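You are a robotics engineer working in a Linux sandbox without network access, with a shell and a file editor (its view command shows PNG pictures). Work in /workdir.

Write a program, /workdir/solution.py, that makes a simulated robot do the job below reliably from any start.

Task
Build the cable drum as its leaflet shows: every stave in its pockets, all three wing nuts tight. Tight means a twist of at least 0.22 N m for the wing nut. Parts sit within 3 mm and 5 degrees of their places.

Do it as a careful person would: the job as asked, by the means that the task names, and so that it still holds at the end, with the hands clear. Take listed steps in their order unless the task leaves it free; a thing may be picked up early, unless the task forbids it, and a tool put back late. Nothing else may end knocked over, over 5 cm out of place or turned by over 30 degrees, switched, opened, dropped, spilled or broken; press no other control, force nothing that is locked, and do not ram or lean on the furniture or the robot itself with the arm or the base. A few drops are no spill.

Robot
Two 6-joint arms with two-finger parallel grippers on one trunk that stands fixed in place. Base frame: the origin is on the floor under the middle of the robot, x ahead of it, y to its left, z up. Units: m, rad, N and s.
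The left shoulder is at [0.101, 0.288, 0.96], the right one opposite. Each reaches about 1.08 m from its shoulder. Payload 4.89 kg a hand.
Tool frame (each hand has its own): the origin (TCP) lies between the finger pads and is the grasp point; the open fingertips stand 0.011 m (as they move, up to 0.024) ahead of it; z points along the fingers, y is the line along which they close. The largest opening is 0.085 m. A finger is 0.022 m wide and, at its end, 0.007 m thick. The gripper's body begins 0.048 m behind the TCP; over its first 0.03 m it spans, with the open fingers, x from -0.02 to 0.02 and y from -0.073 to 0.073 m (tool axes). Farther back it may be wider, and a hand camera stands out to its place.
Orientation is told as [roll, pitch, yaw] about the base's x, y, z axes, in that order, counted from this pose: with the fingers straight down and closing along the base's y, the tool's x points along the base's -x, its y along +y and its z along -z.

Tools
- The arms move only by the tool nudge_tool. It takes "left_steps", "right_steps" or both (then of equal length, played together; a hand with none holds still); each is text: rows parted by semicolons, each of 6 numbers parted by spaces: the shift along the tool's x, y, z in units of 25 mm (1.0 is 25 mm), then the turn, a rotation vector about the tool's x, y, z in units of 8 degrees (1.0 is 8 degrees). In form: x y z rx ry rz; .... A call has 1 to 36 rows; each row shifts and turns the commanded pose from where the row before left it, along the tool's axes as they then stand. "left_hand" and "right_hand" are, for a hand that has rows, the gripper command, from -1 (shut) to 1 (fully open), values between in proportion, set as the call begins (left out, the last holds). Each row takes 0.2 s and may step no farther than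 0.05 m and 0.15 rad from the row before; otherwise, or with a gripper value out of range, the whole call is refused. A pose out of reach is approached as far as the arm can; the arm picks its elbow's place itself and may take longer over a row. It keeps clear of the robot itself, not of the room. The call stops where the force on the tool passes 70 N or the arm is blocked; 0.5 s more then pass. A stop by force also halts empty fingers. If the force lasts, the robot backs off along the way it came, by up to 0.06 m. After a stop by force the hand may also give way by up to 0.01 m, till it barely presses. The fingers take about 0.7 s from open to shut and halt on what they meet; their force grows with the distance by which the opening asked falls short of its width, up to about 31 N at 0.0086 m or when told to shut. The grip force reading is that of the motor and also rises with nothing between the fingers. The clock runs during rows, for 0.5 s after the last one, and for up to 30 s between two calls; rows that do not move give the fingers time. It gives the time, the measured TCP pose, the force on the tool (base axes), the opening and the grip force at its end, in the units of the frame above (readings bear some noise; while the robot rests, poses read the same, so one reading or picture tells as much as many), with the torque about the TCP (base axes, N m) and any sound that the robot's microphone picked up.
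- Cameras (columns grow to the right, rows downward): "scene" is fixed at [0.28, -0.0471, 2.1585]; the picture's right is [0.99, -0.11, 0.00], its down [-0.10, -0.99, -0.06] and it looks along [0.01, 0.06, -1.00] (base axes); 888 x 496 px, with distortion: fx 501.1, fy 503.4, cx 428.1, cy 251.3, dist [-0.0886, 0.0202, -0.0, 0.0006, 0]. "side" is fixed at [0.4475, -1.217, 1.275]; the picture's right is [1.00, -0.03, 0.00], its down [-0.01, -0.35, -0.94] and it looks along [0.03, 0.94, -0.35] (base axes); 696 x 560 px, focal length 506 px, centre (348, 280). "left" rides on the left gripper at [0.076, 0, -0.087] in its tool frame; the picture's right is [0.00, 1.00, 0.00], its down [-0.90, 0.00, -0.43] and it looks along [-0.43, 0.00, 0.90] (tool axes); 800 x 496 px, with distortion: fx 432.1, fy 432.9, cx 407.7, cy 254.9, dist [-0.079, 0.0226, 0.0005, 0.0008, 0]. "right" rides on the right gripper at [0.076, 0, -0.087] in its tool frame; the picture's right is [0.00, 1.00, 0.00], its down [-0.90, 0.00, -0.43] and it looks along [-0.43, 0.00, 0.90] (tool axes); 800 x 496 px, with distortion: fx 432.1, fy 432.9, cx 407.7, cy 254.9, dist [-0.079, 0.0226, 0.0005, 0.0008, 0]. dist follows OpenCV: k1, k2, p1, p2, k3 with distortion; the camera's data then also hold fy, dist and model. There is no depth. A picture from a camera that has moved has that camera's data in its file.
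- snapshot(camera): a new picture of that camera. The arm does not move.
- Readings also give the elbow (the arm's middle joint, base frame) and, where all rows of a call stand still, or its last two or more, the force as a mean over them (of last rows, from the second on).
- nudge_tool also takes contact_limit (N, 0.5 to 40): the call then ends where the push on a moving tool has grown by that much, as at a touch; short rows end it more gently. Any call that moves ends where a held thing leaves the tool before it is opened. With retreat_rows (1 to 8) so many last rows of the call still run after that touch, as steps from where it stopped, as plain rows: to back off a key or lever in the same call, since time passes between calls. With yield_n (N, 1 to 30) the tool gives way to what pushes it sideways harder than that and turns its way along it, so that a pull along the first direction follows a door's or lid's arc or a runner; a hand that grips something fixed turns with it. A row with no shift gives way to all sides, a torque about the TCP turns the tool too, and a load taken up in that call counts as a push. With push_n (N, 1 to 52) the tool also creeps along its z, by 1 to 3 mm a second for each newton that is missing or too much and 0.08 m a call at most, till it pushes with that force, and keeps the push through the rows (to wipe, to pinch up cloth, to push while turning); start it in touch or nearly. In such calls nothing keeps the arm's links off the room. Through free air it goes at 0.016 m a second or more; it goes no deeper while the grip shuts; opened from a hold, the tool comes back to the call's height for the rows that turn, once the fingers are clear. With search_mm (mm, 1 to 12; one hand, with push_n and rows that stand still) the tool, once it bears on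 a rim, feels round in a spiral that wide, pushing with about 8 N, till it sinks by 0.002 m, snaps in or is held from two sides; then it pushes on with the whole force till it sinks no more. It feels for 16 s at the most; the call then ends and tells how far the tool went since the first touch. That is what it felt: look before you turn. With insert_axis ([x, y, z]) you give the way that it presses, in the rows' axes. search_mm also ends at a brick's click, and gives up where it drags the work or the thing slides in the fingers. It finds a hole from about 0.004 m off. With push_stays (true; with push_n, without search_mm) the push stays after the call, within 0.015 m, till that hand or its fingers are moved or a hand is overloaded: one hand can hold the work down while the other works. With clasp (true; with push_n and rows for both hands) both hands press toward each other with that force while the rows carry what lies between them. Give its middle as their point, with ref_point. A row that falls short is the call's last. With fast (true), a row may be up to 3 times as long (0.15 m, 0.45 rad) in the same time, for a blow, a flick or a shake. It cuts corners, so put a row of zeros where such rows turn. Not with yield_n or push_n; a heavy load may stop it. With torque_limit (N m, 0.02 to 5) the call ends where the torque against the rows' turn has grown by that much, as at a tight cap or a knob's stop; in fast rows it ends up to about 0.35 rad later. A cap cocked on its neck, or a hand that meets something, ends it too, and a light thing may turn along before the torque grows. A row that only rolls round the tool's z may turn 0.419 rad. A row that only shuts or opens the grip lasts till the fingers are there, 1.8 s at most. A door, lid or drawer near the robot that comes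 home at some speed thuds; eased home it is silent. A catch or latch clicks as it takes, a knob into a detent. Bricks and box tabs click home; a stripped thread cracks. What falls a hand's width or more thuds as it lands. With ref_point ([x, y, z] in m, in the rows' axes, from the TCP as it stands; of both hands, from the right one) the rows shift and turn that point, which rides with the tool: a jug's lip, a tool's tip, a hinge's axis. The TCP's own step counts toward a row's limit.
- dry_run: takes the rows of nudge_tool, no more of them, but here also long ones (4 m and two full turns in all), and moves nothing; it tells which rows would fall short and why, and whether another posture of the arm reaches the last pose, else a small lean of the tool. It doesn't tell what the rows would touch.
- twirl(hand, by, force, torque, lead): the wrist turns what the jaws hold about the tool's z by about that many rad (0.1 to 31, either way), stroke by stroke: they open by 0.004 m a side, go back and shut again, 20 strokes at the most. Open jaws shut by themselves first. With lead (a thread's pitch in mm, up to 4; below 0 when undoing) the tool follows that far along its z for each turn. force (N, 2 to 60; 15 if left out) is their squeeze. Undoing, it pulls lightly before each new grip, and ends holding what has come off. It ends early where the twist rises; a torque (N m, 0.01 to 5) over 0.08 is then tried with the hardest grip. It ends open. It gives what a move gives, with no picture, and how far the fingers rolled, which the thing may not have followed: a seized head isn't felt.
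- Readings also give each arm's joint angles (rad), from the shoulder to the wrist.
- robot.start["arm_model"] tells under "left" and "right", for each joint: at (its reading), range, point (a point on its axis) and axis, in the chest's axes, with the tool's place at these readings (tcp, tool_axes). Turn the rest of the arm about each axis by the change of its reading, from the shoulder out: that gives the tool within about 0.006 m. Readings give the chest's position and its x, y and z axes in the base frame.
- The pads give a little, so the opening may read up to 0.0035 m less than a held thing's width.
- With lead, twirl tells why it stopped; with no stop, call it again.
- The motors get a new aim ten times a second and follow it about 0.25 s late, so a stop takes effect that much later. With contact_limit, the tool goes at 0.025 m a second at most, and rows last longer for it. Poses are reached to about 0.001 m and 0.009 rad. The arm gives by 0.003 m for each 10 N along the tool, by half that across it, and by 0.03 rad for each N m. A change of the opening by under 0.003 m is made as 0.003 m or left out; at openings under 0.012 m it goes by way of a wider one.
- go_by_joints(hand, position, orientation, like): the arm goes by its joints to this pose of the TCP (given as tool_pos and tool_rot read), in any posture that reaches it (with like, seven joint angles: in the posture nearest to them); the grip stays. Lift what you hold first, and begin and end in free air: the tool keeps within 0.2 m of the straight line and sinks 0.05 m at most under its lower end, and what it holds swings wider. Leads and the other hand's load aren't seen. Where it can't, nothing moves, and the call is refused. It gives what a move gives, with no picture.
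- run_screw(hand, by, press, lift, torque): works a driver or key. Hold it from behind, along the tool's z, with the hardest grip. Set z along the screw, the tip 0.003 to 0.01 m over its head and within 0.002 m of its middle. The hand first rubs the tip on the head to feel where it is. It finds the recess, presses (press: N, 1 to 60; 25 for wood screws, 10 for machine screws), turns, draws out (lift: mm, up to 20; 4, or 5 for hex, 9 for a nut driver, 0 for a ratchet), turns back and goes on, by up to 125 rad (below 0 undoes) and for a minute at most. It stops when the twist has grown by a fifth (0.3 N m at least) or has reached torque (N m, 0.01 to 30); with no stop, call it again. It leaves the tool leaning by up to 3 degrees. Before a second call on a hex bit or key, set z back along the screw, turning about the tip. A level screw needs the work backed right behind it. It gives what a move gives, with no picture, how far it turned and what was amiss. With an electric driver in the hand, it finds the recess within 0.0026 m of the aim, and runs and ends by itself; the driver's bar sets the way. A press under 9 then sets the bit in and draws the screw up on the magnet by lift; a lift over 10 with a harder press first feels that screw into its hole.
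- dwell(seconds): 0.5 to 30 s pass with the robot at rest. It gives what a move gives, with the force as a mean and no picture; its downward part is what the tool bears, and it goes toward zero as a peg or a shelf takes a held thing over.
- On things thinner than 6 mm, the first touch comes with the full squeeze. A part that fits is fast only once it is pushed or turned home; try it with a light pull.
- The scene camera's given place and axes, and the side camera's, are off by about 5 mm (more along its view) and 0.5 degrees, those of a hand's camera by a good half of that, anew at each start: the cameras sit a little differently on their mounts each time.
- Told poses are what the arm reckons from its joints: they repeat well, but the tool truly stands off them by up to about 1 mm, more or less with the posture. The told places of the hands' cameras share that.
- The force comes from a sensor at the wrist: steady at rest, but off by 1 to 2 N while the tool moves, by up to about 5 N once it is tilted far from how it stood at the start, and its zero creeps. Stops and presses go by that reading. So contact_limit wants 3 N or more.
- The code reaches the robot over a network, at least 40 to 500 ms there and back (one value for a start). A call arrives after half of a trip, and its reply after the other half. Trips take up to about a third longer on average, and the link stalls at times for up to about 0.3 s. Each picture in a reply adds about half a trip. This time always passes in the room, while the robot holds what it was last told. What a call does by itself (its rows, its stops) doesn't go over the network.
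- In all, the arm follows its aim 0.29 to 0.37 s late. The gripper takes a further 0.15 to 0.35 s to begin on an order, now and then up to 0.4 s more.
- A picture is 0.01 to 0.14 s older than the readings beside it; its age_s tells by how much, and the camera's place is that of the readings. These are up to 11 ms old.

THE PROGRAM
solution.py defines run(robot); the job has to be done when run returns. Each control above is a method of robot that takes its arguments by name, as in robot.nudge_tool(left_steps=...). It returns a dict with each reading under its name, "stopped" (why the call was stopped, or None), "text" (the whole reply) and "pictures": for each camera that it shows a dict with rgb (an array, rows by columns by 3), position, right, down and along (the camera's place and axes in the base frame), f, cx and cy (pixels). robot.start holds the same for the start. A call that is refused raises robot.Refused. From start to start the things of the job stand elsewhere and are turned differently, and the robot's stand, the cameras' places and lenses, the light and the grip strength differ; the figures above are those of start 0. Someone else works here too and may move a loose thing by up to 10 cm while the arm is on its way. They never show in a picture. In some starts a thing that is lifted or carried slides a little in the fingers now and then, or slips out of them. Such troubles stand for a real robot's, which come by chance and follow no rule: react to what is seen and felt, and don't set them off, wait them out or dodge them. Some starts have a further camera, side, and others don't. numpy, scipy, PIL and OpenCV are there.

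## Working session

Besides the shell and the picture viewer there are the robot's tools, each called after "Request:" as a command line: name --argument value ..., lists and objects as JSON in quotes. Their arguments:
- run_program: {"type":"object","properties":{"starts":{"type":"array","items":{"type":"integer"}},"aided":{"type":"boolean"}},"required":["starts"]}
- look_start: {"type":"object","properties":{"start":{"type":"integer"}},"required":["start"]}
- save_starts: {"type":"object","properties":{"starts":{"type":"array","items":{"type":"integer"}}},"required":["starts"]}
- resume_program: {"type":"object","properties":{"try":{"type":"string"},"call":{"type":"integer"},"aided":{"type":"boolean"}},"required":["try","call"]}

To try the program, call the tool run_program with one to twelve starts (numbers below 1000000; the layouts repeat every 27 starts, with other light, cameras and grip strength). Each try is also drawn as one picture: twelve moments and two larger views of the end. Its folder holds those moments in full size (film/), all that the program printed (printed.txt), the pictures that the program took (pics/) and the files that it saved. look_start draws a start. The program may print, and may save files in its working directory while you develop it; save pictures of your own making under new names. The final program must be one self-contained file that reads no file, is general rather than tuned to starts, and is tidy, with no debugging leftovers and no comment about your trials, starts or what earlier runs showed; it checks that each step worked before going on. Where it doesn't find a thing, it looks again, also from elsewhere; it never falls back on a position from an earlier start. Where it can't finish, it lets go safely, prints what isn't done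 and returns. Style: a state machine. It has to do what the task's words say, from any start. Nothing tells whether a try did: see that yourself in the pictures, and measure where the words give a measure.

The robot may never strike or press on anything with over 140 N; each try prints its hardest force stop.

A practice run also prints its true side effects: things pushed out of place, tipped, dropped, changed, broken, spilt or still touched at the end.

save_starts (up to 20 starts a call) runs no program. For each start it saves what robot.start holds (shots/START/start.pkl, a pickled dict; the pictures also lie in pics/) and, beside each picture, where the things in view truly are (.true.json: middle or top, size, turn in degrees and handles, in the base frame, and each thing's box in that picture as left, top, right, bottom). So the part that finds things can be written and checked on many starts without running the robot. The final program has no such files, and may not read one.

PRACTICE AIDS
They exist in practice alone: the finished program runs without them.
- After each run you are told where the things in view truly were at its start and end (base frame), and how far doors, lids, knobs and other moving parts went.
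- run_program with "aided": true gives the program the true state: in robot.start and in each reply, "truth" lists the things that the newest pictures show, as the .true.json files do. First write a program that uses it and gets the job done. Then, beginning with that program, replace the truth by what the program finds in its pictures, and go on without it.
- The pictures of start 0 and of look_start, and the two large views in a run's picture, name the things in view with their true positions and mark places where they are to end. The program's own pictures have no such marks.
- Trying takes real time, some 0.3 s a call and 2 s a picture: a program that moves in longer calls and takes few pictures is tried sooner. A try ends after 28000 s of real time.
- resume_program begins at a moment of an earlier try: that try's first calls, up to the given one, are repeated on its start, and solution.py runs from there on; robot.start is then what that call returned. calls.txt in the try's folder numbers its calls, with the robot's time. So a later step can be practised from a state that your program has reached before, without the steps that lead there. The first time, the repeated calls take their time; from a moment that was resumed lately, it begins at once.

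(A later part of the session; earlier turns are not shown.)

```bash
cd /workdir; cat src/d_world.py src/e_plan.py | head -c 29500
```

```text
# ---------------------------------------------------------------- what is known of the bench
class Bench:
    """Where the things are and how far the work has come."""

    def __init__(self):
        self.z, self.z_felt = None, False
        self.base = self.cover = self.rack = None
        self.cover_home = None
        self.loose = []                     # staves, washers and nuts that are not built in yet
        self.table = self.clutter = None    # maps: the bench top, and the heights of things unknown
        self.fixtures = None                # map: the bulky things that stood there from the beginning
        self.failed_grasps = []
        self.filled = set()                 # pockets with a stave
        self.covered = False
        self.washered, self.nutted, self.snug, self.tight = set(), set(), set(), set()      # bolts

    def pocket(self, index):
        return self.base.pose @ POCKETS[index]

    def on_bolt(self, index, height=0.0):
        """A pose on a bolt's axis, so high over the top flange."""
        return self.base.pose @ Pose(BOLTS[index] + EZ * (COVER_H + height))

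    def spare(self, *kinds):
        return [part for part in self.loose if part.kind in kinds]

    def missing(self, kind):
        built, needed = {"stave": (self.filled, POCKETS), "washer": (self.washered, BOLTS), "nut": (self.nutted, BOLTS)}[kind]
        return len(needed) - len(built) - len(self.spare(kind))

    def seated(self):
        return [Part("stave", self.pocket(i)) for i in self.filled]

    def fastened(self):
        return [Part("washer", self.on_bolt(i)) for i in self.washered] + [Part("nut", self.on_bolt(i, WASHER_T)) for i in self.nutted]

    def parts(self):
        return [p for p in (self.base, self.cover, self.rack) if p] + self.seated() + self.fastened() + self.loose

    def racked(self, part):
        return part.pose.lean < 0.02 and min(np.linalg.norm(self.rack.pose(slot.p) - part.middle) for slot in SLOTS) < 0.004

    @property
    def cover_in_the_way(self):
        return not self.covered and apart(self.cover.middle, self.base.middle) < 2 * FLANGE_R - 0.01

    def height_for(self, hang=0.0):
        """How high the TCP travels, with so much hanging under it."""
        top = max(self.z + FLANGE_T + BOLT_H, *(part.corners[:, 2].max() for part in self.loose + [self.cover]))
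        return top + 0.015 + max(hang, 0.05)

    @property
    def progress(self):
        return self.covered + sum(map(len, (self.filled, self.washered, self.nutted, self.snug, self.tight)))

    def with_drum_at(self, pose):
        """The bench as it would be with the drum there."""
        other = copy.copy(self)
        other.base = Part("base", pose)
        other.cover = Part("cover", pose.raised(COVER_H)) if self.covered else self.cover
        return other

    def next_pocket(self):
        """The staves go in side by side, beginning on the robot's right."""
        litter, mouth = PLAN.heights(solids_of(self.loose)), box((-0.02, 0, 0.02), (-0.005, 0.005), (0,))
        vacant = [i for i in range(len(POCKETS)) if i not in self.filled and not litter[PLAN.index(self.pocket(i)(mouth))].any()]
        if not vacant:
            raise Trouble("the pockets are blocked")
        return min(vacant, key=lambda i: ((i - 1) % len(POCKETS) not in self.filled, self.pocket(i).p[1]))

    # ------------------------------------------------------------ surveys
    def update(self, views):
        self.update_flanges(views)
        self.update_rack([v.behind(solids_of([self.base, self.cover] + self.seated())) for v in views])
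        self.loose = []
        if self.covered:
            self.update_bolts(views)
        elif not self.cover_in_the_way:
            self.update_staves(views)
        self.update_maps(views)
        self.update_small_parts(views)
        self.update_maps(views)

    def update_flanges(self, views):
        cover = find_cover(views)
        if cover is None:
            raise Trouble("the top flange is not in sight")
        if self.covered and cover.lean < 0.04 and abs(cover.p[2] - self.on_bolt(0).p[2]) < 0.005:
            self.move_drum(cover)
            return
        self.covered = False
        cover = fit(views, COVER, cover, (0.003, 0.003, 0.003, 0.02, 0.02, 0.03), (3, 2)).pose
        self.cover = Part("cover", Pose(cover.p, rz(cover.yaw)) if cover.lean < 0.025 else cover)
        self.cover_home = self.cover_home or self.cover.pose
        if self.base and self.cover_in_the_way:
            return
        views = [v.behind(solids_of([self.cover])) for v in views]
        base = find_base(views)
        if base is None:
            raise Trouble("the base flange is not in sight")
        if not self.z_felt:
            self.z = base.p[2] - FLANGE_T
        if self.filled and apart(base.p, self.base.middle) < 0.006:
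            self.refit_bolts(views)
        else:
            self.base, self.filled = Part("base", base.at_height(self.z + FLANGE_T)), set()
            self.refit_base(views, least=0.2)

    def update_rack(self, views):
        rack = find_rack(views, self.z, self.rack and self.rack.pose.at_height(self.z))
        if rack is None and self.rack is None:
            raise Trouble("the stave rack is not in sight")
        self.rack = Part("rack", rack or self.rack.pose)

    def update_staves(self, views):
        """Only a stave that stands straight in its pocket counts as set; one that leans there is loose."""
        search = StaveSearch([v.behind(solids_of([self.base])[1:], 1) for v in views], [solids_of([p])[0] for p in (self.base, self.cover)])
        poses = {i: search.standing_in(self.pocket(i), deg(12.5)) for i in range(len(POCKETS))}
        self.filled = {i for i, pose in poses.items() if pose and pose.lean < 0.01}
        self.loose += [Part("stave", pose) for i, pose in poses.items() if pose and i not in self.filled]
        self.loose += [Part("stave", pose) for pose in (search.standing_in(self.rack.pose @ slot, deg(9)) for slot in SLOTS) if pose]
        if self.missing("stave") > 0:
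            self.update_maps(views)
            floor = np.maximum(self.z, PLAN.heights([solids_of([part])[0] for part in self.parts() if part.is_floor]))
            for part in self.seated() + self.loose:
                search.accept(part.pose)
            while self.missing("stave") > 0 and (pose := search.stray(floor, self.table & ~self.fixtures)):
                search.accept(pose)
                self.loose.append(Part("stave", pose))

    def update_bolts(self, views):
        def having(colour, height, radius):
            return {i for i in range(len(BOLTS)) if share(views, self.on_bolt(i, height)(ring(12) * radius), colour) > 0.4}

        self.nutted = having("is_amber", BOLT_OUT - 0.0015, 0.006)
        self.washered = having("is_grey", WASHER_T, 0.0115) | self.nutted
        self.snug &= self.nutted
        self.tight &= self.nutted

    def update_small_parts(self, views):
        """Look on the mat, and for what is still missing on the flanges and on the rack."""
        grounds = [(None, self.z, "is_mat"), (self.cover, self.cover.middle[2], "is_wood"), (self.rack, self.z + RACK_H, "is_grey")]
        for part, z, colour in grounds + [(self.base, self.z + FLANGE_T, "is_wood")]:
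            if self.missing("washer") <= 0 and self.missing("nut") <= 0:
                break
            region = PLAN.heights(solids_of([part])) > 0 if part else PLAN.room(self.table) > 0.006
            hiding = [solid for solid in solids_of(self.parts()) if solid[:, 2].max() > z + 0.003]
            for found in find_small_parts([v.behind(hiding) for v in views], region, z, colour):
                others = self.fastened() + self.spare(found.kind)
                if self.missing(found.kind) > 0 and all(apart(found.middle, p.middle) > 0.018 for p in others):
                    self.loose.append(found)

    def update_maps(self, views):
        """Whatever is on the bench and is neither mat nor a known part is taken to rise steeply from its edge."""
        solids = solids_of(self.parts())
        mat = gather([v.behind(solids) for v in views], PLAN.points(self.z), "is_mat")[0] > 0.45
        known = mat | (PLAN.grown(PLAN.heights(solids), 0.006) > 0)
        _, labels = cv2.connectedComponents((PLAN.room(known) > 0.012).astype(np.uint8))
        top = PLAN.grown((labels == labels[PLAN.index(self.base.middle)]).astype(np.uint8), 0.012)
        self.table = cv2.fillConvexPoly(np.zeros_like(top), cv2.convexHull(cv2.findNonZero(top)), 1) > 0
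        unknown = ~known & (PLAN.room(self.table) > 0.01)
        unknown &= PLAN.grown((PLAN.room(unknown) > 0.005).astype(np.uint8), 0.008) > 0
        self.clutter = unknown * (self.z + np.minimum(0.01 + 2 * PLAN.room(~known), 0.28)).astype(np.float32)
        if self.fixtures is None:
            self.fixtures = unknown & (PLAN.grown((PLAN.room(unknown) > 0.035).astype(np.uint8), 0.06) > 0)

    # ------------------------------------------------------------ close looks
    def move_drum(self, pose):
        """Follow the drum to where it is seen, keeping the numbers of its bolts and pockets."""
        turn = wrap(pose.yaw - self.base.pose.yaw, deg(120))
        self.base.pose = Pose([*pose.p[:2], self.z + FLANGE_T], self.base.pose.R @ rz(turn))
        if self.covered:
            self.cover.pose = self.base.pose.raised(COVER_H)

    def refit_base(self, views, hiding=(), least=0.3):
        views = [v.behind(solids_of([self.base])[1:] + solids_of(self.seated() + list(hiding))) for v in views]
        found = fit(views, BASE, self.base.pose, (0.004, 0.004, 0.001, 0, 0, 0.05), (9, 5, 2))
        if found.support < least or found.count < 40:
            raise Trouble("the base flange is not where it was")
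        self.move_drum(found.pose)

    def refit_bolts(self, views):
        """Follow the base by the tips of its bolts, which no stave hides."""
        guesses = around(self.base.pose, (0, 0.006, 0.001), (1, 0.006, 0.001), (5, deg(7), deg(1)))
        found = fit(views, BOLT_ENDS, best_guess(views, BOLT_ENDS, guesses, 0.001), ON_PLANE, (3, 2))
        if found.support < 0.3 or found.count < 20:
            raise Trouble("the bolts are not where they were")
        self.move_drum(found.pose)

    def refit_drum(self, view):
        """Follow the closed drum by its top flange."""
        found = fit([view.behind(solids_of(self.fastened()))], COVER, self.cover.pose, (0.004, 0.004, 0.002, 0.005, 0.005, 0.01), (9, 5, 2))
        if found.support < 0.3 or found.count < 15 or abs(found.pose.p[2] - self.cover.middle[2]) > 0.004:
            raise Trouble("the top flange does not sit on the drum")
        self.move_drum(found.pose)

    def refit(self, part, view):
        """Find a loose part or the top flange again in a close picture."""
        eye, frame = view.camera.p, Pose(part.middle)
        views = [view.behind([solid for solid in solids_of(p for p in self.parts() if p is not part)
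                              if solid[:, 2].max() > frame.p[2] and np.linalg.norm(solid.mean(0) - eye) < np.linalg.norm(frame.p - eye)])]
        shape = {"stave": STAVE, "nut": NUT, "washer": WASHER, "cover": COVER}[part.kind]
        guess = best_guess(views, shape, around(part.pose, (0, 0.007, 0.001), (1, 0.007, 0.001), frame=frame), 0.001)
        slack = (0.004, 0.004, 0.001 * (part.kind == "stave" and not self.racked(part)), 0, 0, 0.05 * (part.kind != "washer"))
        found = track(views, shape, guess, slack, frame)
        spot = np.array([*frame.p[:2], part.corners[:, 2].min()])
        if part.kind == "nut":
            other = fit_nut(views, spot)
            found = other if other.count * other.support > 1.1 * found.count * found.support else found
        elif part.kind == "washer" and not part.upright:
            found = fit_washer_on_edge(views, spot)
        if found.support < (0.35 if part.kind == "nut" else 0.45) or found.count < 10:
            raise Trouble(f"the {part.kind} is not where it was")
        return found.pose

    def find_bolt(self, index, view):
        """Where a bolt's axis meets the top flange, from a close picture of its end or of its washer."""
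        shape = WASHER if index in self.washered else BOLT_END
        guess = best_guess([view], shape, around(self.on_bolt(index), (0, 0.006, 0.0005), (1, 0.006, 0.0005)), 0.0007)
        found = track([view], shape, guess, (0.002, 0.002, 0, 0, 0, 0))
        if found.support < 0.25:
            raise Trouble("the bolt is not where it was")
        return found.pose

    def find_nut(self, index, view):
        """The pose of the nut on a bolt."""
        guesses = around(self.on_bolt(index, WASHER_T + 0.003), (0, 0.005, 0.001), (1, 0.005, 0.001), (2, 0.004, 0.002))
        turns = [best_guess([view], NUT, [g.spun(a) for g in guesses], 0.001) for a in angles(36)[:18]]
        found = best_fit(fit([view], NUT, t, (0.001, 0.001, 0.003, 0, 0, 0.1), (4,)) for t in turns)
        found = track([view], NUT, found.pose, (0.001, 0.001, 0.002, 0, 0, 0.1))
        if found.support < 0.45:
            raise Trouble("no nut is seen on the bolt")
        return found.pose


# ---------------------------------------------------------------- planning grasps and places
def skin(solids, spacing):
    """Points all over the faces of convex solids."""
    points = []
    for corners in solids:
        for a, b, c in corners[ConvexHull(corners).simplices]:
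            n = int(max(np.linalg.norm(b - a), np.linalg.norm(c - a)) / spacing) + 1
            points += [a + (b - a) * i / n + (c - a) * j / n for i in range(n + 1) for j in range(n + 1 - i)]
    points = np.array(points)
    return points[np.unique(np.round(points / spacing * 1.5), axis=0, return_index=True)[1]]


BODY_SKIN = skin(BODY, 0.01)
WRIST_SKIN = 0.065 * np.array([p - EZ * np.sqrt(1 - p @ p) for p in box(*[np.linspace(-1, 1, 20)] * 2, (0,)) if p @ p < 1])
MARGINS = (0.008, 0.004, 0.0015)
HOVER = 0.045
Grasp = namedtuple("Grasp", "tool width opening slack", defaults=[0.004])   # slack: how much narrower the part may prove
Transfer = namedtuple("Transfer", "side part grasp goal")                   # without a goal the part is built in
Drag = namedtuple("Drag", "side handle turn site")                          # handle: a point of the base; turn: the tool's
Push = namedtuple("Push", "side start end")                                 # poses of the tool


@functools.lru_cache(maxsize=None)
def finger_skin(opening):
    return skin(finger_solids(opening), 0.004)


def lifted(pose, by):
    """The tool pose moved up in the plane of the pads."""
    return pose.moved(unit(EZ - pose.R[2, 1] * pose.R[:, 1]) * by)


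def hover(side, pose):
    return drawn_in(side, lifted(pose, HOVER))


class Terrain:
    """The heights that a hand has to stay above."""

    def __init__(self, bench, without=None, reserved=()):
        self.bench, self.height, self.known_spots = bench, bench.height_for(), {}
        parts = [part for part in bench.parts() if part is not without]
        floors = PLAN.heights([solids_of([part])[0] for part in parts if part.is_floor])
        others = [solid for part in parts for solid in solids_of([part])[part.is_floor:]]
        others = np.maximum(bench.clutter, PLAN.heights(others + list(reserved)))
        self.things = np.maximum(floors, others)
        sides = PLAN.xy[bench.table][:, 1]
        beside = (PLAN.xy[..., 1] > sides.max() + 0.13) | (PLAN.xy[..., 1] < sides.min() - 0.13)
        ground = np.where(beside, 2.0, bench.z * PLAN.grown(bench.table.astype(np.uint8), 0.01))
        self.tops = {m: np.max([ground, PLAN.grown(floors, m), PLAN.grown(others, m) + m], axis=0) for m in MARGINS}

    def is_under(self, points, margin):
        return (points[:, 2] > self.tops[margin][PLAN.index(points)] - 0.0015).all()

    def clears(self, side, pose, opening, margin):
        wrists = (posture(side, pose).wrists[:, None] + WRIST_SKIN).reshape(-1, 3)
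        return self.is_under(np.r_[pose(finger_skin(round(opening, 3))), pose(BODY_SKIN) - EZ * 0.01, wrists], margin)

    def lets_pass(self, side, poses, load):
        """Whether the hand can carry its load through these poses, well above everything."""
        points = load.held(skin(PIECES[load.kind], 0.006))
        return all(reachable(side, pose) and self.clears(side, pose.raised(-0.02), load.width, MARGINS[0])
                   and self.is_under(pose.raised(-0.02)(points), MARGINS[0]) for pose in poses)

    def admits(self, side, pose, opening, margin):
        """Whether the hand can come down to this pose and leave it again."""
        if not reachable(side, pose) or not self.clears(side, pose, opening, margin):
            return False
        low = hover(side, pose)
        high = drawn_in(side, low.at_height(max(low.p[2], self.height)))
        way = [low, high] + [low.moved((end.p - low.p) * t) for end in (pose, high) for t in (0.3, 0.6)]
        return reachable(side, high) and all(self.clears(side, p, opening, margin) for p in way if apart(p.p, pose.p) > 1e-4)

    def spots(self, side, near, radius):
        key = side, tuple(near), round(radius, 3)
        if key not in self.known_spots:
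            self.known_spots[key] = self.find_spots(*key)
        return self.known_spots[key]

    def find_spots(self, side, near, radius):
        """Free places on the mat within easy reach, the best first."""
        low = PLAN.room((self.things == 0) & self.bench.table)
        tall = PLAN.room(self.things < self.bench.z + 0.05)
        cost = (apart(PLAN.xy, near) - 4 * np.minimum(low, radius + 0.04) - 2 * np.minimum(tall, 0.14)
                - 4 * np.minimum(PLAN.room(self.bench.table), 0.11))
        suits = (low > radius + 0.014) & (tall > 0.08) & (distance_from(side, PLAN.xy) < 0.82)
        return [np.array([*PLAN.xy[cell], self.bench.z]) for cell in PLAN.peaks(np.where(suits, 2 - cost, 0), 0, 0.04)]


def low_grasp(point, axis, tilt, width, play=0.012):
    """Close along this axis on a point, with the pads' lowest corner 7 mm under it."""
    inset = np.interp(abs(tilt), deg([0, 30, 45, 60]), [FINGER_HALF, 0.007, 0.00535, 0.00406])
    back = (0.007 - inset * np.sin(abs(tilt))) / np.cos(tilt)
    R = rz(heading(axis) - np.pi / 2) @ rx(np.arcsin(axis[2])) @ facing(0, tilt)
    return Grasp(Pose(point - R @ (np.sign(tilt) * (FINGER_HALF - inset), 0, fingertip(width) - back), R), width, width + play)


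def comes_round(grasp, part):
    """Whether the open fingers get down to this grasp without touching the part itself."""
    fingers = finger_skin(grasp.opening)
    points = part.pose.inv()(np.concatenate([lifted(grasp.tool, by)(fingers[fingers[:, 2] > -0.02]) for by in (0, 0.005, 0.01, 0.015)]))
    return all((np.c_[points, np.ones(len(points))] @ ConvexHull(piece).equations.T).max(1).min() > 0.0008 for piece in PIECES[part.kind])


def fitting_grasps(part):
    """Grasps from above, in which the part can be built in."""
    if part.kind == "cover":
        grasps = [low_grasp(EZ * 0.0095, outward(deg(90 + a) - part.pose.yaw), deg(t), 2 * BUSH_R, 0.02)
                  for t in (0, 20) for a in (0, 30, -30, 60, -60)]
    elif not part.upright:
        grasps = []
    elif part.kind == "washer":
        grasps = [low_grasp(EZ * WASHER_T, axis, 0, 2 * WASHER_R) for axis in ring(12)]
    elif part.kind == "nut":
        grasps = [low_grasp(EZ * 0.0115, axis, 0, NUT_SPAN) for axis in ring(2)]
    else:
        grasps = [Grasp(Pose((aside, 0, STAVE_L / 2 + up), facing(a, deg(t))), STAVE_T, opening)
                  for up, opening, asides in ((0, 0.03, [0]), (0.008, 0.021, [0, 0.012, -0.012])) for aside in asides
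                  for t in (0, 7, -7, 14, -14) for a in angles(2)]
    return [grasp._replace(tool=part.pose @ grasp.tool) for grasp in grasps]


def carrying_grasps(part):
    """Any grasps of a loose part, the safest first."""
    pose, lowest = part.pose, part.corners[:, 2].min() + 0.008

    def low(points, axes, tilts, width):
        return [low_grasp(np.maximum(p, (-np.inf, -np.inf, lowest)), s * axis, deg(t), width)
                for p in points for t in tilts for axis in axes for s in (1, -1)]

    def level(axis):
        return [unit(axis * LEVEL)] if abs(axis[2]) < 0.35 else []

    if part.kind == "washer":
        axes, tilts = ring(36)[:18] if part.upright else level(pose.R[:, 0]), (0, -15, -25, -35, -45, 20, -55)
        return low([part.middle], axes, tilts, 2 * WASHER_R) + low([part.middle], level(pose.R[:, 2]), tilts, WASHER_T)
    if part.kind == "nut":
        rolled, tips, wings = abs(part.roll) > 0.1, pose(EZ * NUT_WIDEST), level(pose.R[:, 0])        # a low tip needs a level pad
        by_tips = low([tips], wings, (0,) if rolled else (0, 15, 30, -30, -40, -50, 40, -15, -60), NUT_SPAN)
        aside = [tips + shift * np.cross(EZ, axis) for axis in wings for shift in (0, 0.006, -0.006)]
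        by_tips += [g._replace(opening=NUT_SPAN + 0.007) for g in low(aside, wings, (0,) if rolled else (0, -8, 8, -15, 15), NUT_SPAN)]
        by_hub = low([pose(EZ * 0.005)], level(pose.R[:, 1]), (0, -25, 25, -45), 2 * NUT_R)
        tilts = (0, -12, 12, -25, 25, -40, 40, -55)
        by_wing = [g._replace(opening=0.017) for s in sorted((1, -1), key=lambda s: -s * part.roll)
                   for g in low([pose(WING_END * (s, 1, 1))], level(pose.R @ (WING_ACROSS * (s, 1, 1))), tilts, WING_W)]
        by_ends = [g._replace(slack=0.012) for g in low([part.middle], level(pose.R[:, 2]), tilts, NUT_H)]
        return by_tips + by_hub + [g for g in by_wing + by_ends if comes_round(g, part)]
    points = [pose(EZ * along) for along in (0, 0.02, -0.02, 0.035, -0.035)]
    grasps = [grasp for axis, width in zip(pose.R.T, (STAVE_W, STAVE_T)) if abs(axis[2]) < 0.75
              for grasp in low(points, [axis], (0, -45, -55, 35, -20, 20, -35, 45), width)]
    grasps = [g for g in grasps if g.tool.inv()(part.corners)[:, 2].min() > -0.04]
    return [g._replace(tool=lifted(g.tool, by)) for by in (0, 0.003) for g in grasps]


def rests(part):
    """The ways in which a part may be put down, in ranks: to stand, to lie, and as it is."""
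    ranks = {"washer": [[rx(tilt) for tilt in deg([0, 30, 50])], [part.pose.R]],
             "nut": [[rx(tilt) @ rz(part.roll) for tilt in tilts] for tilts in (deg([0, 15, 30]), (NUT_TIPPED, deg(90), deg(150)))] + [[part.pose.R]],
             "stave": [[rx(0), rx(np.pi)], [turn(deg(a)) for turn in (rx, ry) for a in (90, -90)]]}[part.kind]
    return [[rested(part.kind, R) for R in rank] for rank in ranks]


def settled(kind, pose):
    """The part once it is let go in this pose: a washer that leans falls flat, a nut rocks onto its base or its hub."""
    part, tilt = Part(kind, pose), np.arccos(np.clip(pose.R[2, 2], -1, 1))
    if deg(5) < pose.lean < deg({"washer": 60, "nut": 35}.get(kind, 0)):
        ground = part.corners[:, 2].min()
        pivot = part.corners[part.corners[:, 2] < ground + 0.001].mean(0)
        turn = rot(unit(np.cross(EZ, pose.R[:, 2])) * ((0 if tilt < np.pi / 2 else NUT_TIPPED) - tilt))
        part.pose = Pose(pivot + turn @ (pose.p - pivot), turn @ pose.R)
        part.pose = part.pose.raised(ground - part.corners[:, 2].min())
    return part


def within(grasp, part, rank):
    """Those of the rests into which the part can be put in this grasp, with the hand off the bench."""
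    def stays_off(tool):
        return (tool.R[2, 2] < -0.45 and abs(tool.R[2, 1]) < 0.3
                and tool(finger_skin(grasp.width))[:, 2].min() > -0.0005 and tool(BODY_SKIN)[:, 2].min() > 0.01)

    return [rest for rest in rank if stays_off(rest @ part.pose.inv() @ grasp.tool)]


def promising(bench, grasps):
    """Those grasps that have not failed twice."""
    return [g for g in grasps if sum(np.linalg.norm(g.tool.p - t.p) < 0.004 and g.tool.angle_to(t) < 0.1 for t in bench.failed_grasps) < 2]


def plan_pick(bench, parts, arms):
    """The best of these parts to build in as it stands, with hand and grasp; None if there is none."""
    for margin in MARGINS[:3 if parts and parts[0].kind == "stave" else 2]:
        for part in parts:
            terrain = Terrain(bench, part)
            for side in sides_by_distance(part.middle):
                def cost(grasp):
                    tilt = np.arccos(min(1.0, -grasp.tool.R[:, 2] @ part.pose.R[:, 2]))
                    return 100 * tilt - 5000 * grasp.opening + abs(posture(side, grasp.tool).roll - arms[side].roll)

                for grasp in sorted(promising(bench, fitting_grasps(part)), key=cost):
                    if terrain.admits(side, grasp.tool, grasp.opening, margin):
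                        return Transfer(side, part, grasp, None)
    return None


def placings(terrain, side, part, grasp, rank):
    """Yields poses on free spots of the mat in which the hand can leave the part, the best first."""
    def awkwardness(goal):
        q = posture(side, goal @ hand)
        return abs(q.roll - roll) + 2 * abs(q.bend - np.pi / 2) + 2 * max(q.pitch, 0)

    hand, roll = part.pose.inv() @ grasp.tool, posture(side, grasp.tool).roll
    for rest in within(grasp, part, rank):
        for spot in terrain.spots(side, part.middle, apart(Part(part.kind, rest).corners, ORIGIN).max()):
            for goal in sorted((Pose(spot, rz(a)) @ rest for a in angles(16)), key=awkwardness):
                if terrain.admits(side, goal @ hand, grasp.opening, MARGINS[0]):
                    yield goal


def resting_place(bench, side, part, grasp):
    """Where to put down a part that a hand holds."""
    if part.kind == "cover":
        return Pose(bench.cover_home.p, rz(part.pose.yaw))
    terrain = Terrain(bench)
    for rank in rests(part):
        for goal in placings(terrain, side, part, grasp, rank):
            return goal
    raise Trouble(f"there is no room to put the {part.kind} down")


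def plan_staging(bench, part, reserved=(), urgent=True):
    """How to bring a part to a free spot: standing it up if that can be done in one go, else a step toward that."""
    here, there, ranks = Terrain(bench, part), Terrain(bench, part, reserved), rests(part)

    def handy(side, staged, rank):
        """Whether the next step can be taken from there."""
        grasps = fitting_grasps(staged) or (g for g in carrying_grasps(staged) if any(within(g, staged, r) for r in ranks[:rank]))
        return any(there.admits(side, g.tool, g.opening, MARGINS[0]) for g in grasps)

    grasps = promising(bench, carrying_grasps(part) + fitting_grasps(part))
    for margins in (MARGINS[:2], MARGINS[2:])[:1 + urgent]:
        for rank, margin, side in itertools.product(range(len(ranks)), margins, sides_by_distance(part.middle)):
            usable = (g for g in grasps if here.admits(side, g.tool, g.opening, margin) and within(g, part, ranks[rank]))
            for grasp in itertools.islice(usable, 12):
                for goal in itertools.islice(placings(there, side, part, grasp, ranks[rank]), 40):
                    if handy(side, settled(part.kind, goal), rank):
                        return Transfer(side, part, grasp, goal)
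    return None


def plan_push(bench, part):
    """How to push a washer or a nut away from what it lies against, with the shut fingers; None if that gains nothing."""
    whole, bare, corners = Terrain(bench), Terrain(bench, part), part.corners
    floor = corners[:, 2].min()
    room = PLAN.room((np.abs(np.maximum(bare.things, bench.z) - floor) < 0.003) & bench.table)
    strokes, gap = [], room[PLAN.index(corners)].min()
    for way, length in itertools.product(ring(48), (0.03, 0.06, 0.09, 0.12)):
        gaps = room[PLAN.index(corners + np.linspace(0.006, length, 12)[:, None, None] * way)].min(1)
        if gaps.min() >= min(gap, 0.004) and gap + 0.006 < gaps[-1] and gap < 0.025:
            strokes.append((min(gaps[-1], 0.03) - 0.05 * length, way, length))
    for _, way, length in sorted(strokes, key=lambda s: -s[0]):
        behind = part.middle - way * (((part.middle - corners) @ way).max() + 0.017)
        for aside, tilt, sense in itertools.product((0, 0.007, -0.007), (0, 20, -20), (1, -1)):
            tips = np.array([*(behind + aside * np.cross(EZ, way))[:2], floor + 0.0095])
            for start, *_ in promising(bench, [low_grasp(tips, sense * way, deg(tilt), 0)]):
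                stroke = [start.moved(way * by) for by in np.linspace(length + 0.008, 0, 9)]
                for side in sides_by_distance(part.middle):
                    if (whole.admits(side, start, 0, MARGINS[2]) and bare.admits(side, stroke[0], 0, MARGINS[2])
                            and all(bare.clears(side, pose, 0, MARGINS[2]) for pose in stroke)):
                        return Push(side, start, stroke[0])
    return None


def plan_freeing(bench, part, reserved=(), urgent=True):
    """Plan to stage a part or, failing that, to push it to where it can be grasped."""
    return plan_staging(bench, part, reserved, urgent) or (plan_push(bench, part) if urgent and part.kind != "stave" else None)


def plan_unblocking(bench, part):
    """Plan to take a stave out of the ring again, where the ring keeps the hand from a part; None if that is no help."""
    bare = copy.copy(bench)
    bare.filled = set()
    wanted = bench.filled and not bench.covered and plan_staging(bare, part)
    if not wanted:
        return None
    fingers = wanted.grasp.tool(finger_skin(wanted.grasp.opening))
    index = min(bench.filled, key=lambda i: apart(fingers, bench.pocket(i).p).min())
    bench.filled.remove(index)
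    bench.
```

```bash
cd /workdir; cat src/d_world.py src/e_plan.py | tail -c +29400
```

```text
led, key=lambda i: apart(fingers, bench.pocket(i).p).min())
    bench.filled.remove(index)
    bench.loose.append(Part("stave", bench.pocket(index)))
    return plan_staging(bench, bench.loose[-1])


def drum_room(bench, site):
    """The solids that the drum fills at this site and on its way there."""
    return [cylinder(FLANGE_R, 0, COVER_H, site)] + [cylinder(FLANGE_R + 0.01, -FLANGE_T, 0, p) for p in np.linspace(bench.base.middle, site, 12)]


def plan_clearing(bench, site):
    """Plan to move a part off a flange, out of the base's way, or from near or behind the drum to be; None if none needs it."""
    way = np.linspace(bench.base.middle, site, 12)
    for part in sorted(bench.loose, key=lambda p: (-round(p.middle[2], 2), apart(p.middle, site))):
        on_cover = apart(part.middle, bench.cover.middle) < FLANGE_R + 0.01
        near = apart(part.middle, site) < FLANGE_R + (0.05 if part.kind == "washer" else 0.075)
        in_the_way = apart(way, part.middle).min() < FLANGE_R + 0.032 < apart(way[0], part.middle) + 0.002
        far = min(distance_from(side, part.middle) for side in MIRROR) > 0.9
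        if (on_cover or near or in_the_way or far) and not (part.kind == "stave" and part.upright):
            urgent = on_cover or near or in_the_way or len(bench.filled) == len(POCKETS)
            if plan := plan_freeing(bench, part, drum_room(bench, site), urgent) or near and plan_unblocking(bench, part):
                return plan
    return None


def free_room(bench, parts=()):
    """A map of the distance to the nearest thing that the drum must not touch."""
    things = [bench.rack, *parts] + [bench.cover] * (not bench.covered)
    return PLAN.room(np.maximum(bench.clutter, PLAN.heights(solids_of(things))) == 0)


def building_site(bench):
    """Where to drag the base so that both hands reach all round it; None if it stands well."""
    shortfall = np.max([*(distance_from(side, PLAN.xy) - 0.82 for side in MIRROR),
                        FLANGE_R - 0.006 - PLAN.room(bench.table), FLANGE_R + 0.006 - free_room(bench)], axis=0)
    if shortfall[PLAN.index(bench.base.middle)] <= max(0, shortfall.min() + 0.006) + (0.02 if bench.filled else 0):
        return None
    cost = np.maximum(shortfall, -0.012) + 0.02 * apart(PLAN.xy, bench.base.middle) - 0.05 * PLAN.room(bench.table)
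    return np.array([*PLAN.xy[np.unravel_index(cost.argmin(), PLAN.shape)], bench.base.middle[2]])


def drag_path(base, handle, site):
    """The base's poses as it is dragged by a point of a bolt: it slides along and turns after the bolt."""
    count = int(np.ceil(apart(base.p, site) / 0.014))
    step, poses = (site - base.p) / count, [base]
    for _ in range(count):
        poses.append(poses[-1].moved(step).spun(np.cross(poses[-1].R @ handle, step)[2] / 0.088 ** 2))
    return poses


def plan_drag(bench, site):
    """How to drag the base to the site by a bolt that has no nut; None if no hand can."""
    base, options = bench.base.pose, []
    height = BOLT_H + (0.017 if bench.covered else 0.007 if bench.filled else -0.02)
    handles = [bolt + EZ * height for index, bolt in enumerate(BOLTS) if index not in bench.nutted]
    for handle in sorted(handles, key=lambda h: apart(base(h), site))[:2]:
        ends = [bench, bench.with_drum_at(drag_path(base, handle, site)[-1])]
        options.append((handle, [(Terrain(end, end.base), end.base.pose(handle)) for end in ends]))
    yaws = sorted(angles(12), key=lambda a: abs(np.cos(a - heading(site - base.p))) + abs(wrap(a)) / 4)
    for tilt, (handle, ends) in itertools.product(deg([0, 15, 30]), options):
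        for side, yaw in itertools.product(sides_by_distance(base(handle)), yaws):
            if all(terrain.admits(side, Pose(point, facing(yaw, -tilt)), 0.03, MARGINS[1]) for terrain, point in ends):
                return Drag(side, handle, facing(yaw, -tilt), site)
    return None


def plan_room(bench, parts, attempt):
    """Plan to drag the drum aside, to get at one of these parts or at an unseen one at its foot; None if it is hemmed in."""
    home = bench.base.middle
    room = np.minimum(free_room(bench, [p for p in bench.loose if apart(p.middle, home) > FLANGE_R]), PLAN.room(bench.table) + 0.03)

    def is_free(site):
        least = min(FLANGE_R + 0.004, room[PLAN.index(home)] - 0.003)
        return room[PLAN.index(site)] > FLANGE_R + 0.008 and room[PLAN.index(np.linspace(home, site, 10))].min() > least

    def helps(site):
        aside = bench.with_drum_at(Pose(site, bench.base.pose.R))
        return any(plan_freeing(aside, part, drum_room(aside, home)) for part in parts)

    sites = [site for way in ring(12) for site in itertools.islice(filter(is_free, home + np.outer((0.13, 0.1, 0.07), way)), 1)]
    sites.sort(key=lambda site: -apart(site, (parts + [bench.rack])[0].middle))
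    sites = sites[attempt:] + sites[:attempt]
    return next(filter(None, (plan_drag(bench, site) for site in itertools.chain(filter(helps, sites[:5]), sites))), None)
```

```bash
cd /workdir; cat src/a_geom.py src/f_arm.py
```

```text
"""Build the cable drum: base flange, nine staves, top flange, three washers, three wing nuts."""
import copy
import functools
import itertools
from collections import namedtuple
from enum import Enum, auto

import cv2
import numpy as np
from scipy.spatial import ConvexHull
from scipy.spatial.transform import Rotation

deg = np.radians
ORIGIN = np.zeros(3)
EX, EY, EZ = np.eye(3)
LEVEL = EX + EY


class Trouble(Exception):
    """A step went wrong; the message says how."""


# ---------------------------------------------------------------- the kit (m)
FLANGE_R, FLANGE_T, AXLE_R = 0.125, 0.015, 0.0128
POCKET_R, POCKET_L, POCKET_W, POCKET_D = 0.0753, 0.047, 0.0129, 0.008
BOLT_CIRCLE, BOLT_R, TIP_R, BOLT_H, HOLE_R, PITCH = 0.0503, 0.004, 0.003, 0.117, 0.0049, 0.00125
BUSH_R, BUSH_BORE, BUSH_H = 0.020, 0.013, 0.016
STAVE_W, STAVE_T, STAVE_L, BEVEL, BEVEL_L = 0.046, 0.012, 0.100, 0.0019, 0.003
RACK_STEP, RACK_HALF, RACK_H, RACK_FLOOR = (0.072, 0.055), (0.105, 0.071), 0.021, 0.006
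WASHER_R, WASHER_T, WASHER_BORE = 0.014, 0.008, 0.0045
NUT_SPAN, NUT_R, NUT_H, NUT_WIDEST, WING_T = 0.038, 0.008, 0.021, 0.0145, 0.0044
WING_W, WING_END, WING_ACROSS = 0.0096, np.array([0.0166, 0, 0.0191]), np.array([0.848, 0, -0.53])
COVER_H = STAVE_L - 2 * POCKET_D + FLANGE_T     # top face of the top flange over that of the base
BOLT_OUT = BOLT_H - COVER_H                     # how far the bolts stand out of the top flange


# ---------------------------------------------------------------- poses
def rot(v):
    return Rotation.from_rotvec(v).as_matrix()


def rx(a):
    return rot(EX * a)


def ry(a):
    return rot(EY * a)


def rz(a):
    return rot(EZ * a)


def wrap(a, period=2 * np.pi):
    return (a + period / 2) % period - period / 2


def unit(v):
    return v / np.linalg.norm(v, axis=-1, keepdims=True)


def heading(v):
    return np.arctan2(v[1], v[0])


def outward(a):
    return np.array([np.cos(a), np.sin(a), 0.0])


def angles(n):
    return np.arange(n) * 2 * np.pi / n


def ring(n):
    return np.array([outward(a) for a in angles(n)])


def apart(a, b):
    """Distance over the ground."""
    return np.linalg.norm(np.asarray(a)[..., :2] - np.asarray(b)[..., :2], axis=-1)


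def swing(a, b):
    """Rotation vector of the shortest turn from direction a to direction b."""
    axis = np.cross(a, b)
    s = np.linalg.norm(axis)
    return np.zeros(3) if s < 1e-9 else axis / s * np.arctan2(s, a @ b)


def box(xs, ys, zs):
    return np.array([[x, y, z] for x in xs for y in ys for z in zs], float)


def cylinder(radius, low, high, centre=ORIGIN, n=24):
    return np.r_[ring(n) * radius + EZ * low, ring(n) * radius + EZ * high] + centre


class Pose:
    def __init__(self, p=(0, 0, 0), R=None):
        self.p = np.array(p, float)
        self.R = np.eye(3) if R is None else R

    def __matmul__(self, other):
        return Pose(self.p + self.R @ other.p, self.R @ other.R)

    def __call__(self, points):
        return np.asarray(points, float) @ self.R.T + self.p

    def inv(self):
        return Pose(-self.R.T @ self.p, self.R.T)

    def moved(self, shift):
        return Pose(self.p + shift, self.R)

    def at_height(self, z):
        return Pose([self.p[0], self.p[1], z], self.R)

    def raised(self, by):
        return self.moved(EZ * by)

    def spun(self, angle):
        return Pose(self.p, self.R @ rz(angle))

    def nudged(self, twist):
        return self @ Pose(twist[:3], rot(twist[3:]))

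    def angle_to(self, other):
        return Rotation.from_matrix(self.R.T @ other.R).magnitude()

    @property
    def yaw(self):
        return heading(self.R[:, 0])

    @property
    def lean(self):
        """Angle of the z axis to the vertical, whichever way it points."""
        return np.arccos(min(1.0, abs(self.R[2, 2])))


# A flange's pose: the middle of its top face, with x toward a bolt or a bolt hole.
BOLTS = ring(3) * BOLT_CIRCLE
POCKETS = [Pose(outward(a) * POCKET_R + EZ * (STAVE_L / 2 - POCKET_D), rz(a + np.pi / 2)) for a in angles(9) + deg(20)]
SLOTS = [Pose([i * RACK_STEP[0], j * RACK_STEP[1], RACK_FLOOR + STAVE_L / 2]) for j in (-1, 0, 1) for i in (-1, 0, 1)]


# ---------------------------------------------------------------- the robot
DOWN = np.diag([-1.0, 1.0, -1.0])
MIRROR = {"right": np.eye(3), "left": np.diag([1.0, -1.0, 1.0])}
ARM_BASE = np.array([0.06, -0.42, 0.96])        # of the right arm; the left one mirrors it
SIDE, WRIST, HAND = 0.134, 0.100, 0.242
STRETCH, ROLL_LIMIT = 0.808, 3.0
OPEN, FINGER_HALF = 0.085, 0.011
CAMERA = Pose([0.076, 0, -0.087], ry(-np.arctan2(0.4306, 0.9025)) @ rz(np.pi / 2))


def facing(yaw=0.0, tilt=0.0):
    """Fingers down, then tilted toward the heading yaw; the camera rides on the side away from it."""
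    return rz(yaw) @ ry(-tilt) @ DOWN


def fingertip(width):
    """How far the fingertips stand ahead of the TCP at this opening."""
    return np.sqrt(0.05715 ** 2 - (width / 2 - 0.0056) ** 2) - 0.0322


def finger_solids(width):
    """Pads, fingers and links as convex solids in the tool frame."""
    half, tip = width / 2, fingertip(width)
    solids = []
    for s in (1, -1):
        solids += [box((-FINGER_HALF, FINGER_HALF), (s * half, s * (half + 0.0068)), (tip - 0.038, tip)),
                   np.r_[box((-0.008, 0.008), (s * (half + 0.005), s * (half + 0.012)), (tip - 0.009,)),
                         box((-0.014, 0.014), (s * (half + 0.003), s * (half + 0.022)), (tip - 0.052, tip - 0.036))],
                   np.r_[box((-0.02, 0.02), (s * (half + 0.002), s * (half + 0.022)), (tip - 0.055, tip - 0.043)),
                         box((-0.014, 0.014), (s * 0.03, s * (0.052 + half / 2)), (-0.065,))]]
    return solids


BODY = [box((-0.02, 0.02), (-0.073, 0.073), (-0.078, -0.048)), box((-0.055, 0.045), (-0.045, 0.045), (-0.16, -0.078)),
        CAMERA(box((-0.024, 0.024), (-0.024, 0.024), (-0.03, 0.003))), box((-0.05, 0.05), (-0.05, 0.05), (-0.3, -0.16))]

Posture = namedtuple("Posture", "stretch pitch bend roll wrists")


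def posture(side, pose):
    """Elbow-up inverse kinematics, as far as planning needs it."""
    flip = MIRROR[side]
    R = flip @ pose.R @ flip
    outer = flip @ pose.p - HAND * R[:, 2]
    w = outer - ARM_BASE
    pan = heading(w) - np.arcsin(min(1.0, SIDE / np.hypot(w[0], w[1])))
    ahead, across = outward(pan), outward(pan + np.pi / 2)
    bend = np.arccos(np.clip(R[:, 2] @ across, -1, 1))
    dip = np.arctan2(-R[:, 2] @ ahead, -R[2, 2])
    link = ahead * np.cos(dip) - EZ * np.sin(dip)
    inner = outer - WRIST * link
    stretch = np.hypot((inner - ARM_BASE) @ ahead, inner[2] - ARM_BASE[2])
    roll = np.arctan2(R[:, 1] @ link, -R[:, 0] @ link) * flip[1, 1]
    end, forearm = inner - SIDE * across, 0.02 * EZ - 0.07 * ahead
    wrists = [outer, (outer + inner) / 2, inner, (inner + end) / 2, end, end + forearm, end + 2 * forearm]
    return Posture(stretch, dip, bend, roll, np.array(wrists) @ flip)


def reachable(side, pose):
    q = posture(side, pose)
    return 0.3 < q.stretch < STRETCH and abs(q.roll) < ROLL_LIMIT and 0.45 < q.bend < 2.7 and -1.2 < q.pitch < 0.9


def drawn_in(side, pose):
    """The pose, drawn toward the arm's base as far as its reach demands."""
    inward = unit((MIRROR[side] @ ARM_BASE - pose.p) * LEVEL)
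    for _ in range(5):
        excess = posture(side, pose).stretch - STRETCH
        if excess < 0:
            break
        pose = pose.moved(inward * (excess + 0.001))
    return pose


def distance_from(side, points):
    return apart(points, MIRROR[side] @ ARM_BASE)


def sides_by_distance(point):
    return sorted(MIRROR, key=lambda side: distance_from(side, point))


# ---------------------------------------------------------------- moving an arm
Load = namedtuple("Load", "kind held width")        # held: the part's pose in the tool frame
# How a held part shows, how exactly it is gripped, and the ways (tool axis, reach, step) in which it may slide.
IN_HAND = {"stave": (STAVE, (0.0015, 0.0003, 0.0015, 0.005, 0.02, 0.005),
                     [(0, 0.008, 0.002), (2, 0.015, 0.0015), (4, deg(15), deg(3))]),
           "cover": (COVER, (0.001, 0.0005, 0.001, 0.005, 0.01, 0.03),
                     [(0, 0.006, 0.002), (2, 0.008, 0.002), (4, deg(12), deg(2)), (5, deg(16), deg(2))]),
           "washer": (WASHER, (0.001, 0.0003, 0.0003, 0, 0.005, 0), [(0, 0.008, 0.002)]),
           "nut": (NUT, (0.001, 0.0005, 0.0005, 0.01, 0.03, 0.03),
                   [(0, 0.006, 0.002), (2, 0.006, 0.002), (3, deg(12), deg(4)), (4, deg(20), deg(5)), (5, deg(12), deg(4))])}


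class Arm:
    def __init__(self, robot, side, readings):
        self.robot, self.side, self.readings = robot, side, readings
        self.mount = self.balance = self.load = None

    def reading(self, name):
        return self.readings[f"{self.side}_{name}"]

    @property
    def pose(self):
        return Pose(self.reading("tool_pos"), Rotation.from_euler("xyz", self.reading("tool_rot")).as_matrix() @ DOWN)

    @property
    def roll(self):
        return posture(self.side, self.pose).roll

    @property
    def twist(self):
        """Torque against a clockwise roll."""
        return -self.pose.R[:, 2] @ self.reading("wrist_torque")

    @property
    def carried(self):
        return self.pose @ self.load.held

    def holds(self, width, slack=0.004):
        return width - slack < self.reading("width") < width + 0.002

    def take_over(self, kind, held):
        self.load = Load(kind, held, self.reading("width") + 0.001)

    def aim(self, goal):
        """The tool pose that brings the load to this pose."""
        return goal @ self.load.held.inv()

    def line(self, start, goal, step):
        """Poses along a straight line, with the wrist rolling the way that its range allows."""
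        lean = swing(start.R[:, 2], goal.R[:, 2])
        roll = heading(((rot(lean) @ start.R).T @ goal.R)[:, 0])
        by_wrist = posture(self.side, goal).roll - posture(self.side, start).roll
        roll += 2 * np.pi * np.round((by_wrist - roll) / (2 * np.pi))
        count = int(np.ceil(max(1, np.linalg.norm(goal.p - start.p) / step, np.hypot(np.linalg.norm(lean), roll) / 0.14)))
        return [Pose(start.p + (goal.p - start.p) * t, rot(lean * t) @ start.R @ rz(roll * t))
                for t in np.arange(1, count + 1) / count]

    def play(self, poses, opening=None, **limits):
        """Send the poses as rows. True if one of the limits ended the move; any other stop is trouble."""
        hand = {} if opening is None else {self.side + "_hand": float(np.clip(2 * opening / OPEN - 1, -1, 1))}
        for first in range(0, len(poses), 36):
            batch = poses[first:first + 36]
            steps = [a.inv() @ b for a, b in zip([self.pose] + batch, batch)]
            rows = [np.r_[s.p / 0.025, Rotation.from_matrix(s.R).as_rotvec() / deg(8)] for s in steps]
            text = ";".join(" ".join(f"{v:.5f}" for v in row) for row in rows)
            self.readings.update(self.robot.nudge_tool(**{self.side + "_steps": text}, **hand, **limits))
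            if self.load and not self.holds(self.load.width):
                raise Trouble(f"the {self.load.kind} has slipped")
            if self.readings["stopped"] and not limits:
                raise Trouble(self.readings["stopped"])
            if self.readings["stopped"]:
                return True
        return False

    def move(self, goal, opening=None, step=0.04):
        self.play(self.line(self.pose, goal, step) + [goal], opening)

    def settle(self, goal, within=0.0004):
        """Go to a pose and correct the landing."""
        for _ in range(3):
            if apart(self.pose.p, goal.p) < within and abs(self.pose.p[2] - goal.p[2]) < 0.001 and self.pose.angle_to(goal) < 0.008:
                break
            self.move(goal)

    def travel(self, goal, height, opening=None):
        """Up to the height, across, and down to the goal. The fingers are set only once they are up."""
        up, over = (drawn_in(self.side, p.at_height(max(p.p[2], height))) for p in (self.pose, goal))
        if opening is not None and abs(opening - self.reading("width")) > 0.003 and up.p[2] > self.pose.p[2] + 0.015:
            self.move(up)
        way = [self.pose] + [up, up] * int(up.p[2] > self.pose.p[2] + 0.003)
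        way += [drawn_in(self.side, p) for p in self.line(up, over, 0.04)]
        way += [over] * int(over.p[2] > goal.p[2] + 0.003) + [goal, goal]
        self.play([p for a, b in zip(way, way[1:]) for p in self.line(a, b, 0.045)], opening)
        if np.linalg.norm(self.pose.p - goal.p) > 0.004 or self.pose.angle_to(goal) > 0.03:
            self.move(goal)
        if np.linalg.norm(self.pose.p - goal.p) > 0.004:
            raise Trouble(f"the {self.side} hand fell short")

    def feel(self, goal, force, step=0.003):
        """Go slowly; True if the tool touched something on the way."""
        return self.play(self.line(self.pose, goal, step) + [goal], contact_limit=force)

    def touch_down(self, goal, entry, force):
        """Lower the load from so high over this pose till it bears; gives how far above the pose that is."""
        aim = self.aim(goal)
        if self.pose.p[2] < aim.p[2] + entry - 0.002:
            self.move(self.pose.at_height(aim.p[2] + entry), step=0.01)
        self.settle(aim.raised(entry), 0.0005)
        self.feel(aim.raised(-0.006), force, 0.002 if entry < 0.005 else 0.003)
        return self.carried.p[2] - goal.p[2]

    def lower(self, goal):
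        """Bring the open fingers down round a part."""
        if self.feel(goal, 6, 0.005):
            if self.pose.p[2] > goal.p[2] + 0.0025:
                raise Trouble("the fingers met something on their way down")
            goal = goal.at_height(self.pose.p[2] + 0.0007)
        self.settle(goal, 0.0007)

    def skim(self, width):
        """Feel for the ground, and stand so that the fingertips just reach it once they have closed to this width."""
        self.feel(self.pose.raised(-0.012), 4, 0.002)
        self.settle(self.pose.raised(fingertip(width) - fingertip(self.reading("width")) - 0.0005), 0.0007)

    def grip(self, opening):
        self.play([self.pose], opening)

    def rise(self):
        """Straight up at first, then as the reach allows."""
        clear, end = lifted(self.pose, 0.018), hover(self.side, self.pose)
        self.play(self.line(self.pose, clear, 0.01) + self.line(clear, end, 0.02) + [end])

    def let_go(self, play=0.012):
        self.load = None
        self.grip(self.reading("width") + play)
        self.rise()

    def turn(self, angle, opening=None, step=0.41, **limits):
        """Set the fingers, then roll about the tool's axis."""
        count = int(np.ceil(abs(angle) / step))
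        return self.play([self.pose.spun(angle * k / count) for k in range(opening is None, count + 1)], opening, **limits)

    def shoot(self):
        return self.robot.snapshot(camera=self.side)["pictures"][self.side], self.pose, self.reading("width")

    def view(self, shot):
        picture, pose, width = shot
        return View(picture, pose, self.mount, width, self.balance)

    def look(self):
        return self.view(self.shoot())

    def calibrate(self, pictures):
        self.mount, self.balance = find_mount(pictures), find_balance(pictures)
        if self.mount is None or self.balance is None:
            self.mount = None
            raise Trouble(f"the {self.side} camera could not be calibrated")

    def check_load(self, view):
        """See how the load sits between the fingers, in case it has slid."""
        shape, slack, slides = IN_HAND[self.load.kind]
        pads = self.pose @ Pose(EZ * 0.015)
        found = track([view], shape, self.carried, slack, pads)
        slid = best_fit(track([view], shape, pose, slack, pads) for span in slides for pose in around(self.carried, span, frame=pads))
        if slid.support > max(0.8, found.support + 0.06):
            found = slid
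        if found.support > 0.35:
            self.load = self.load._replace(held=self.pose.inv() @ found.pose)
```

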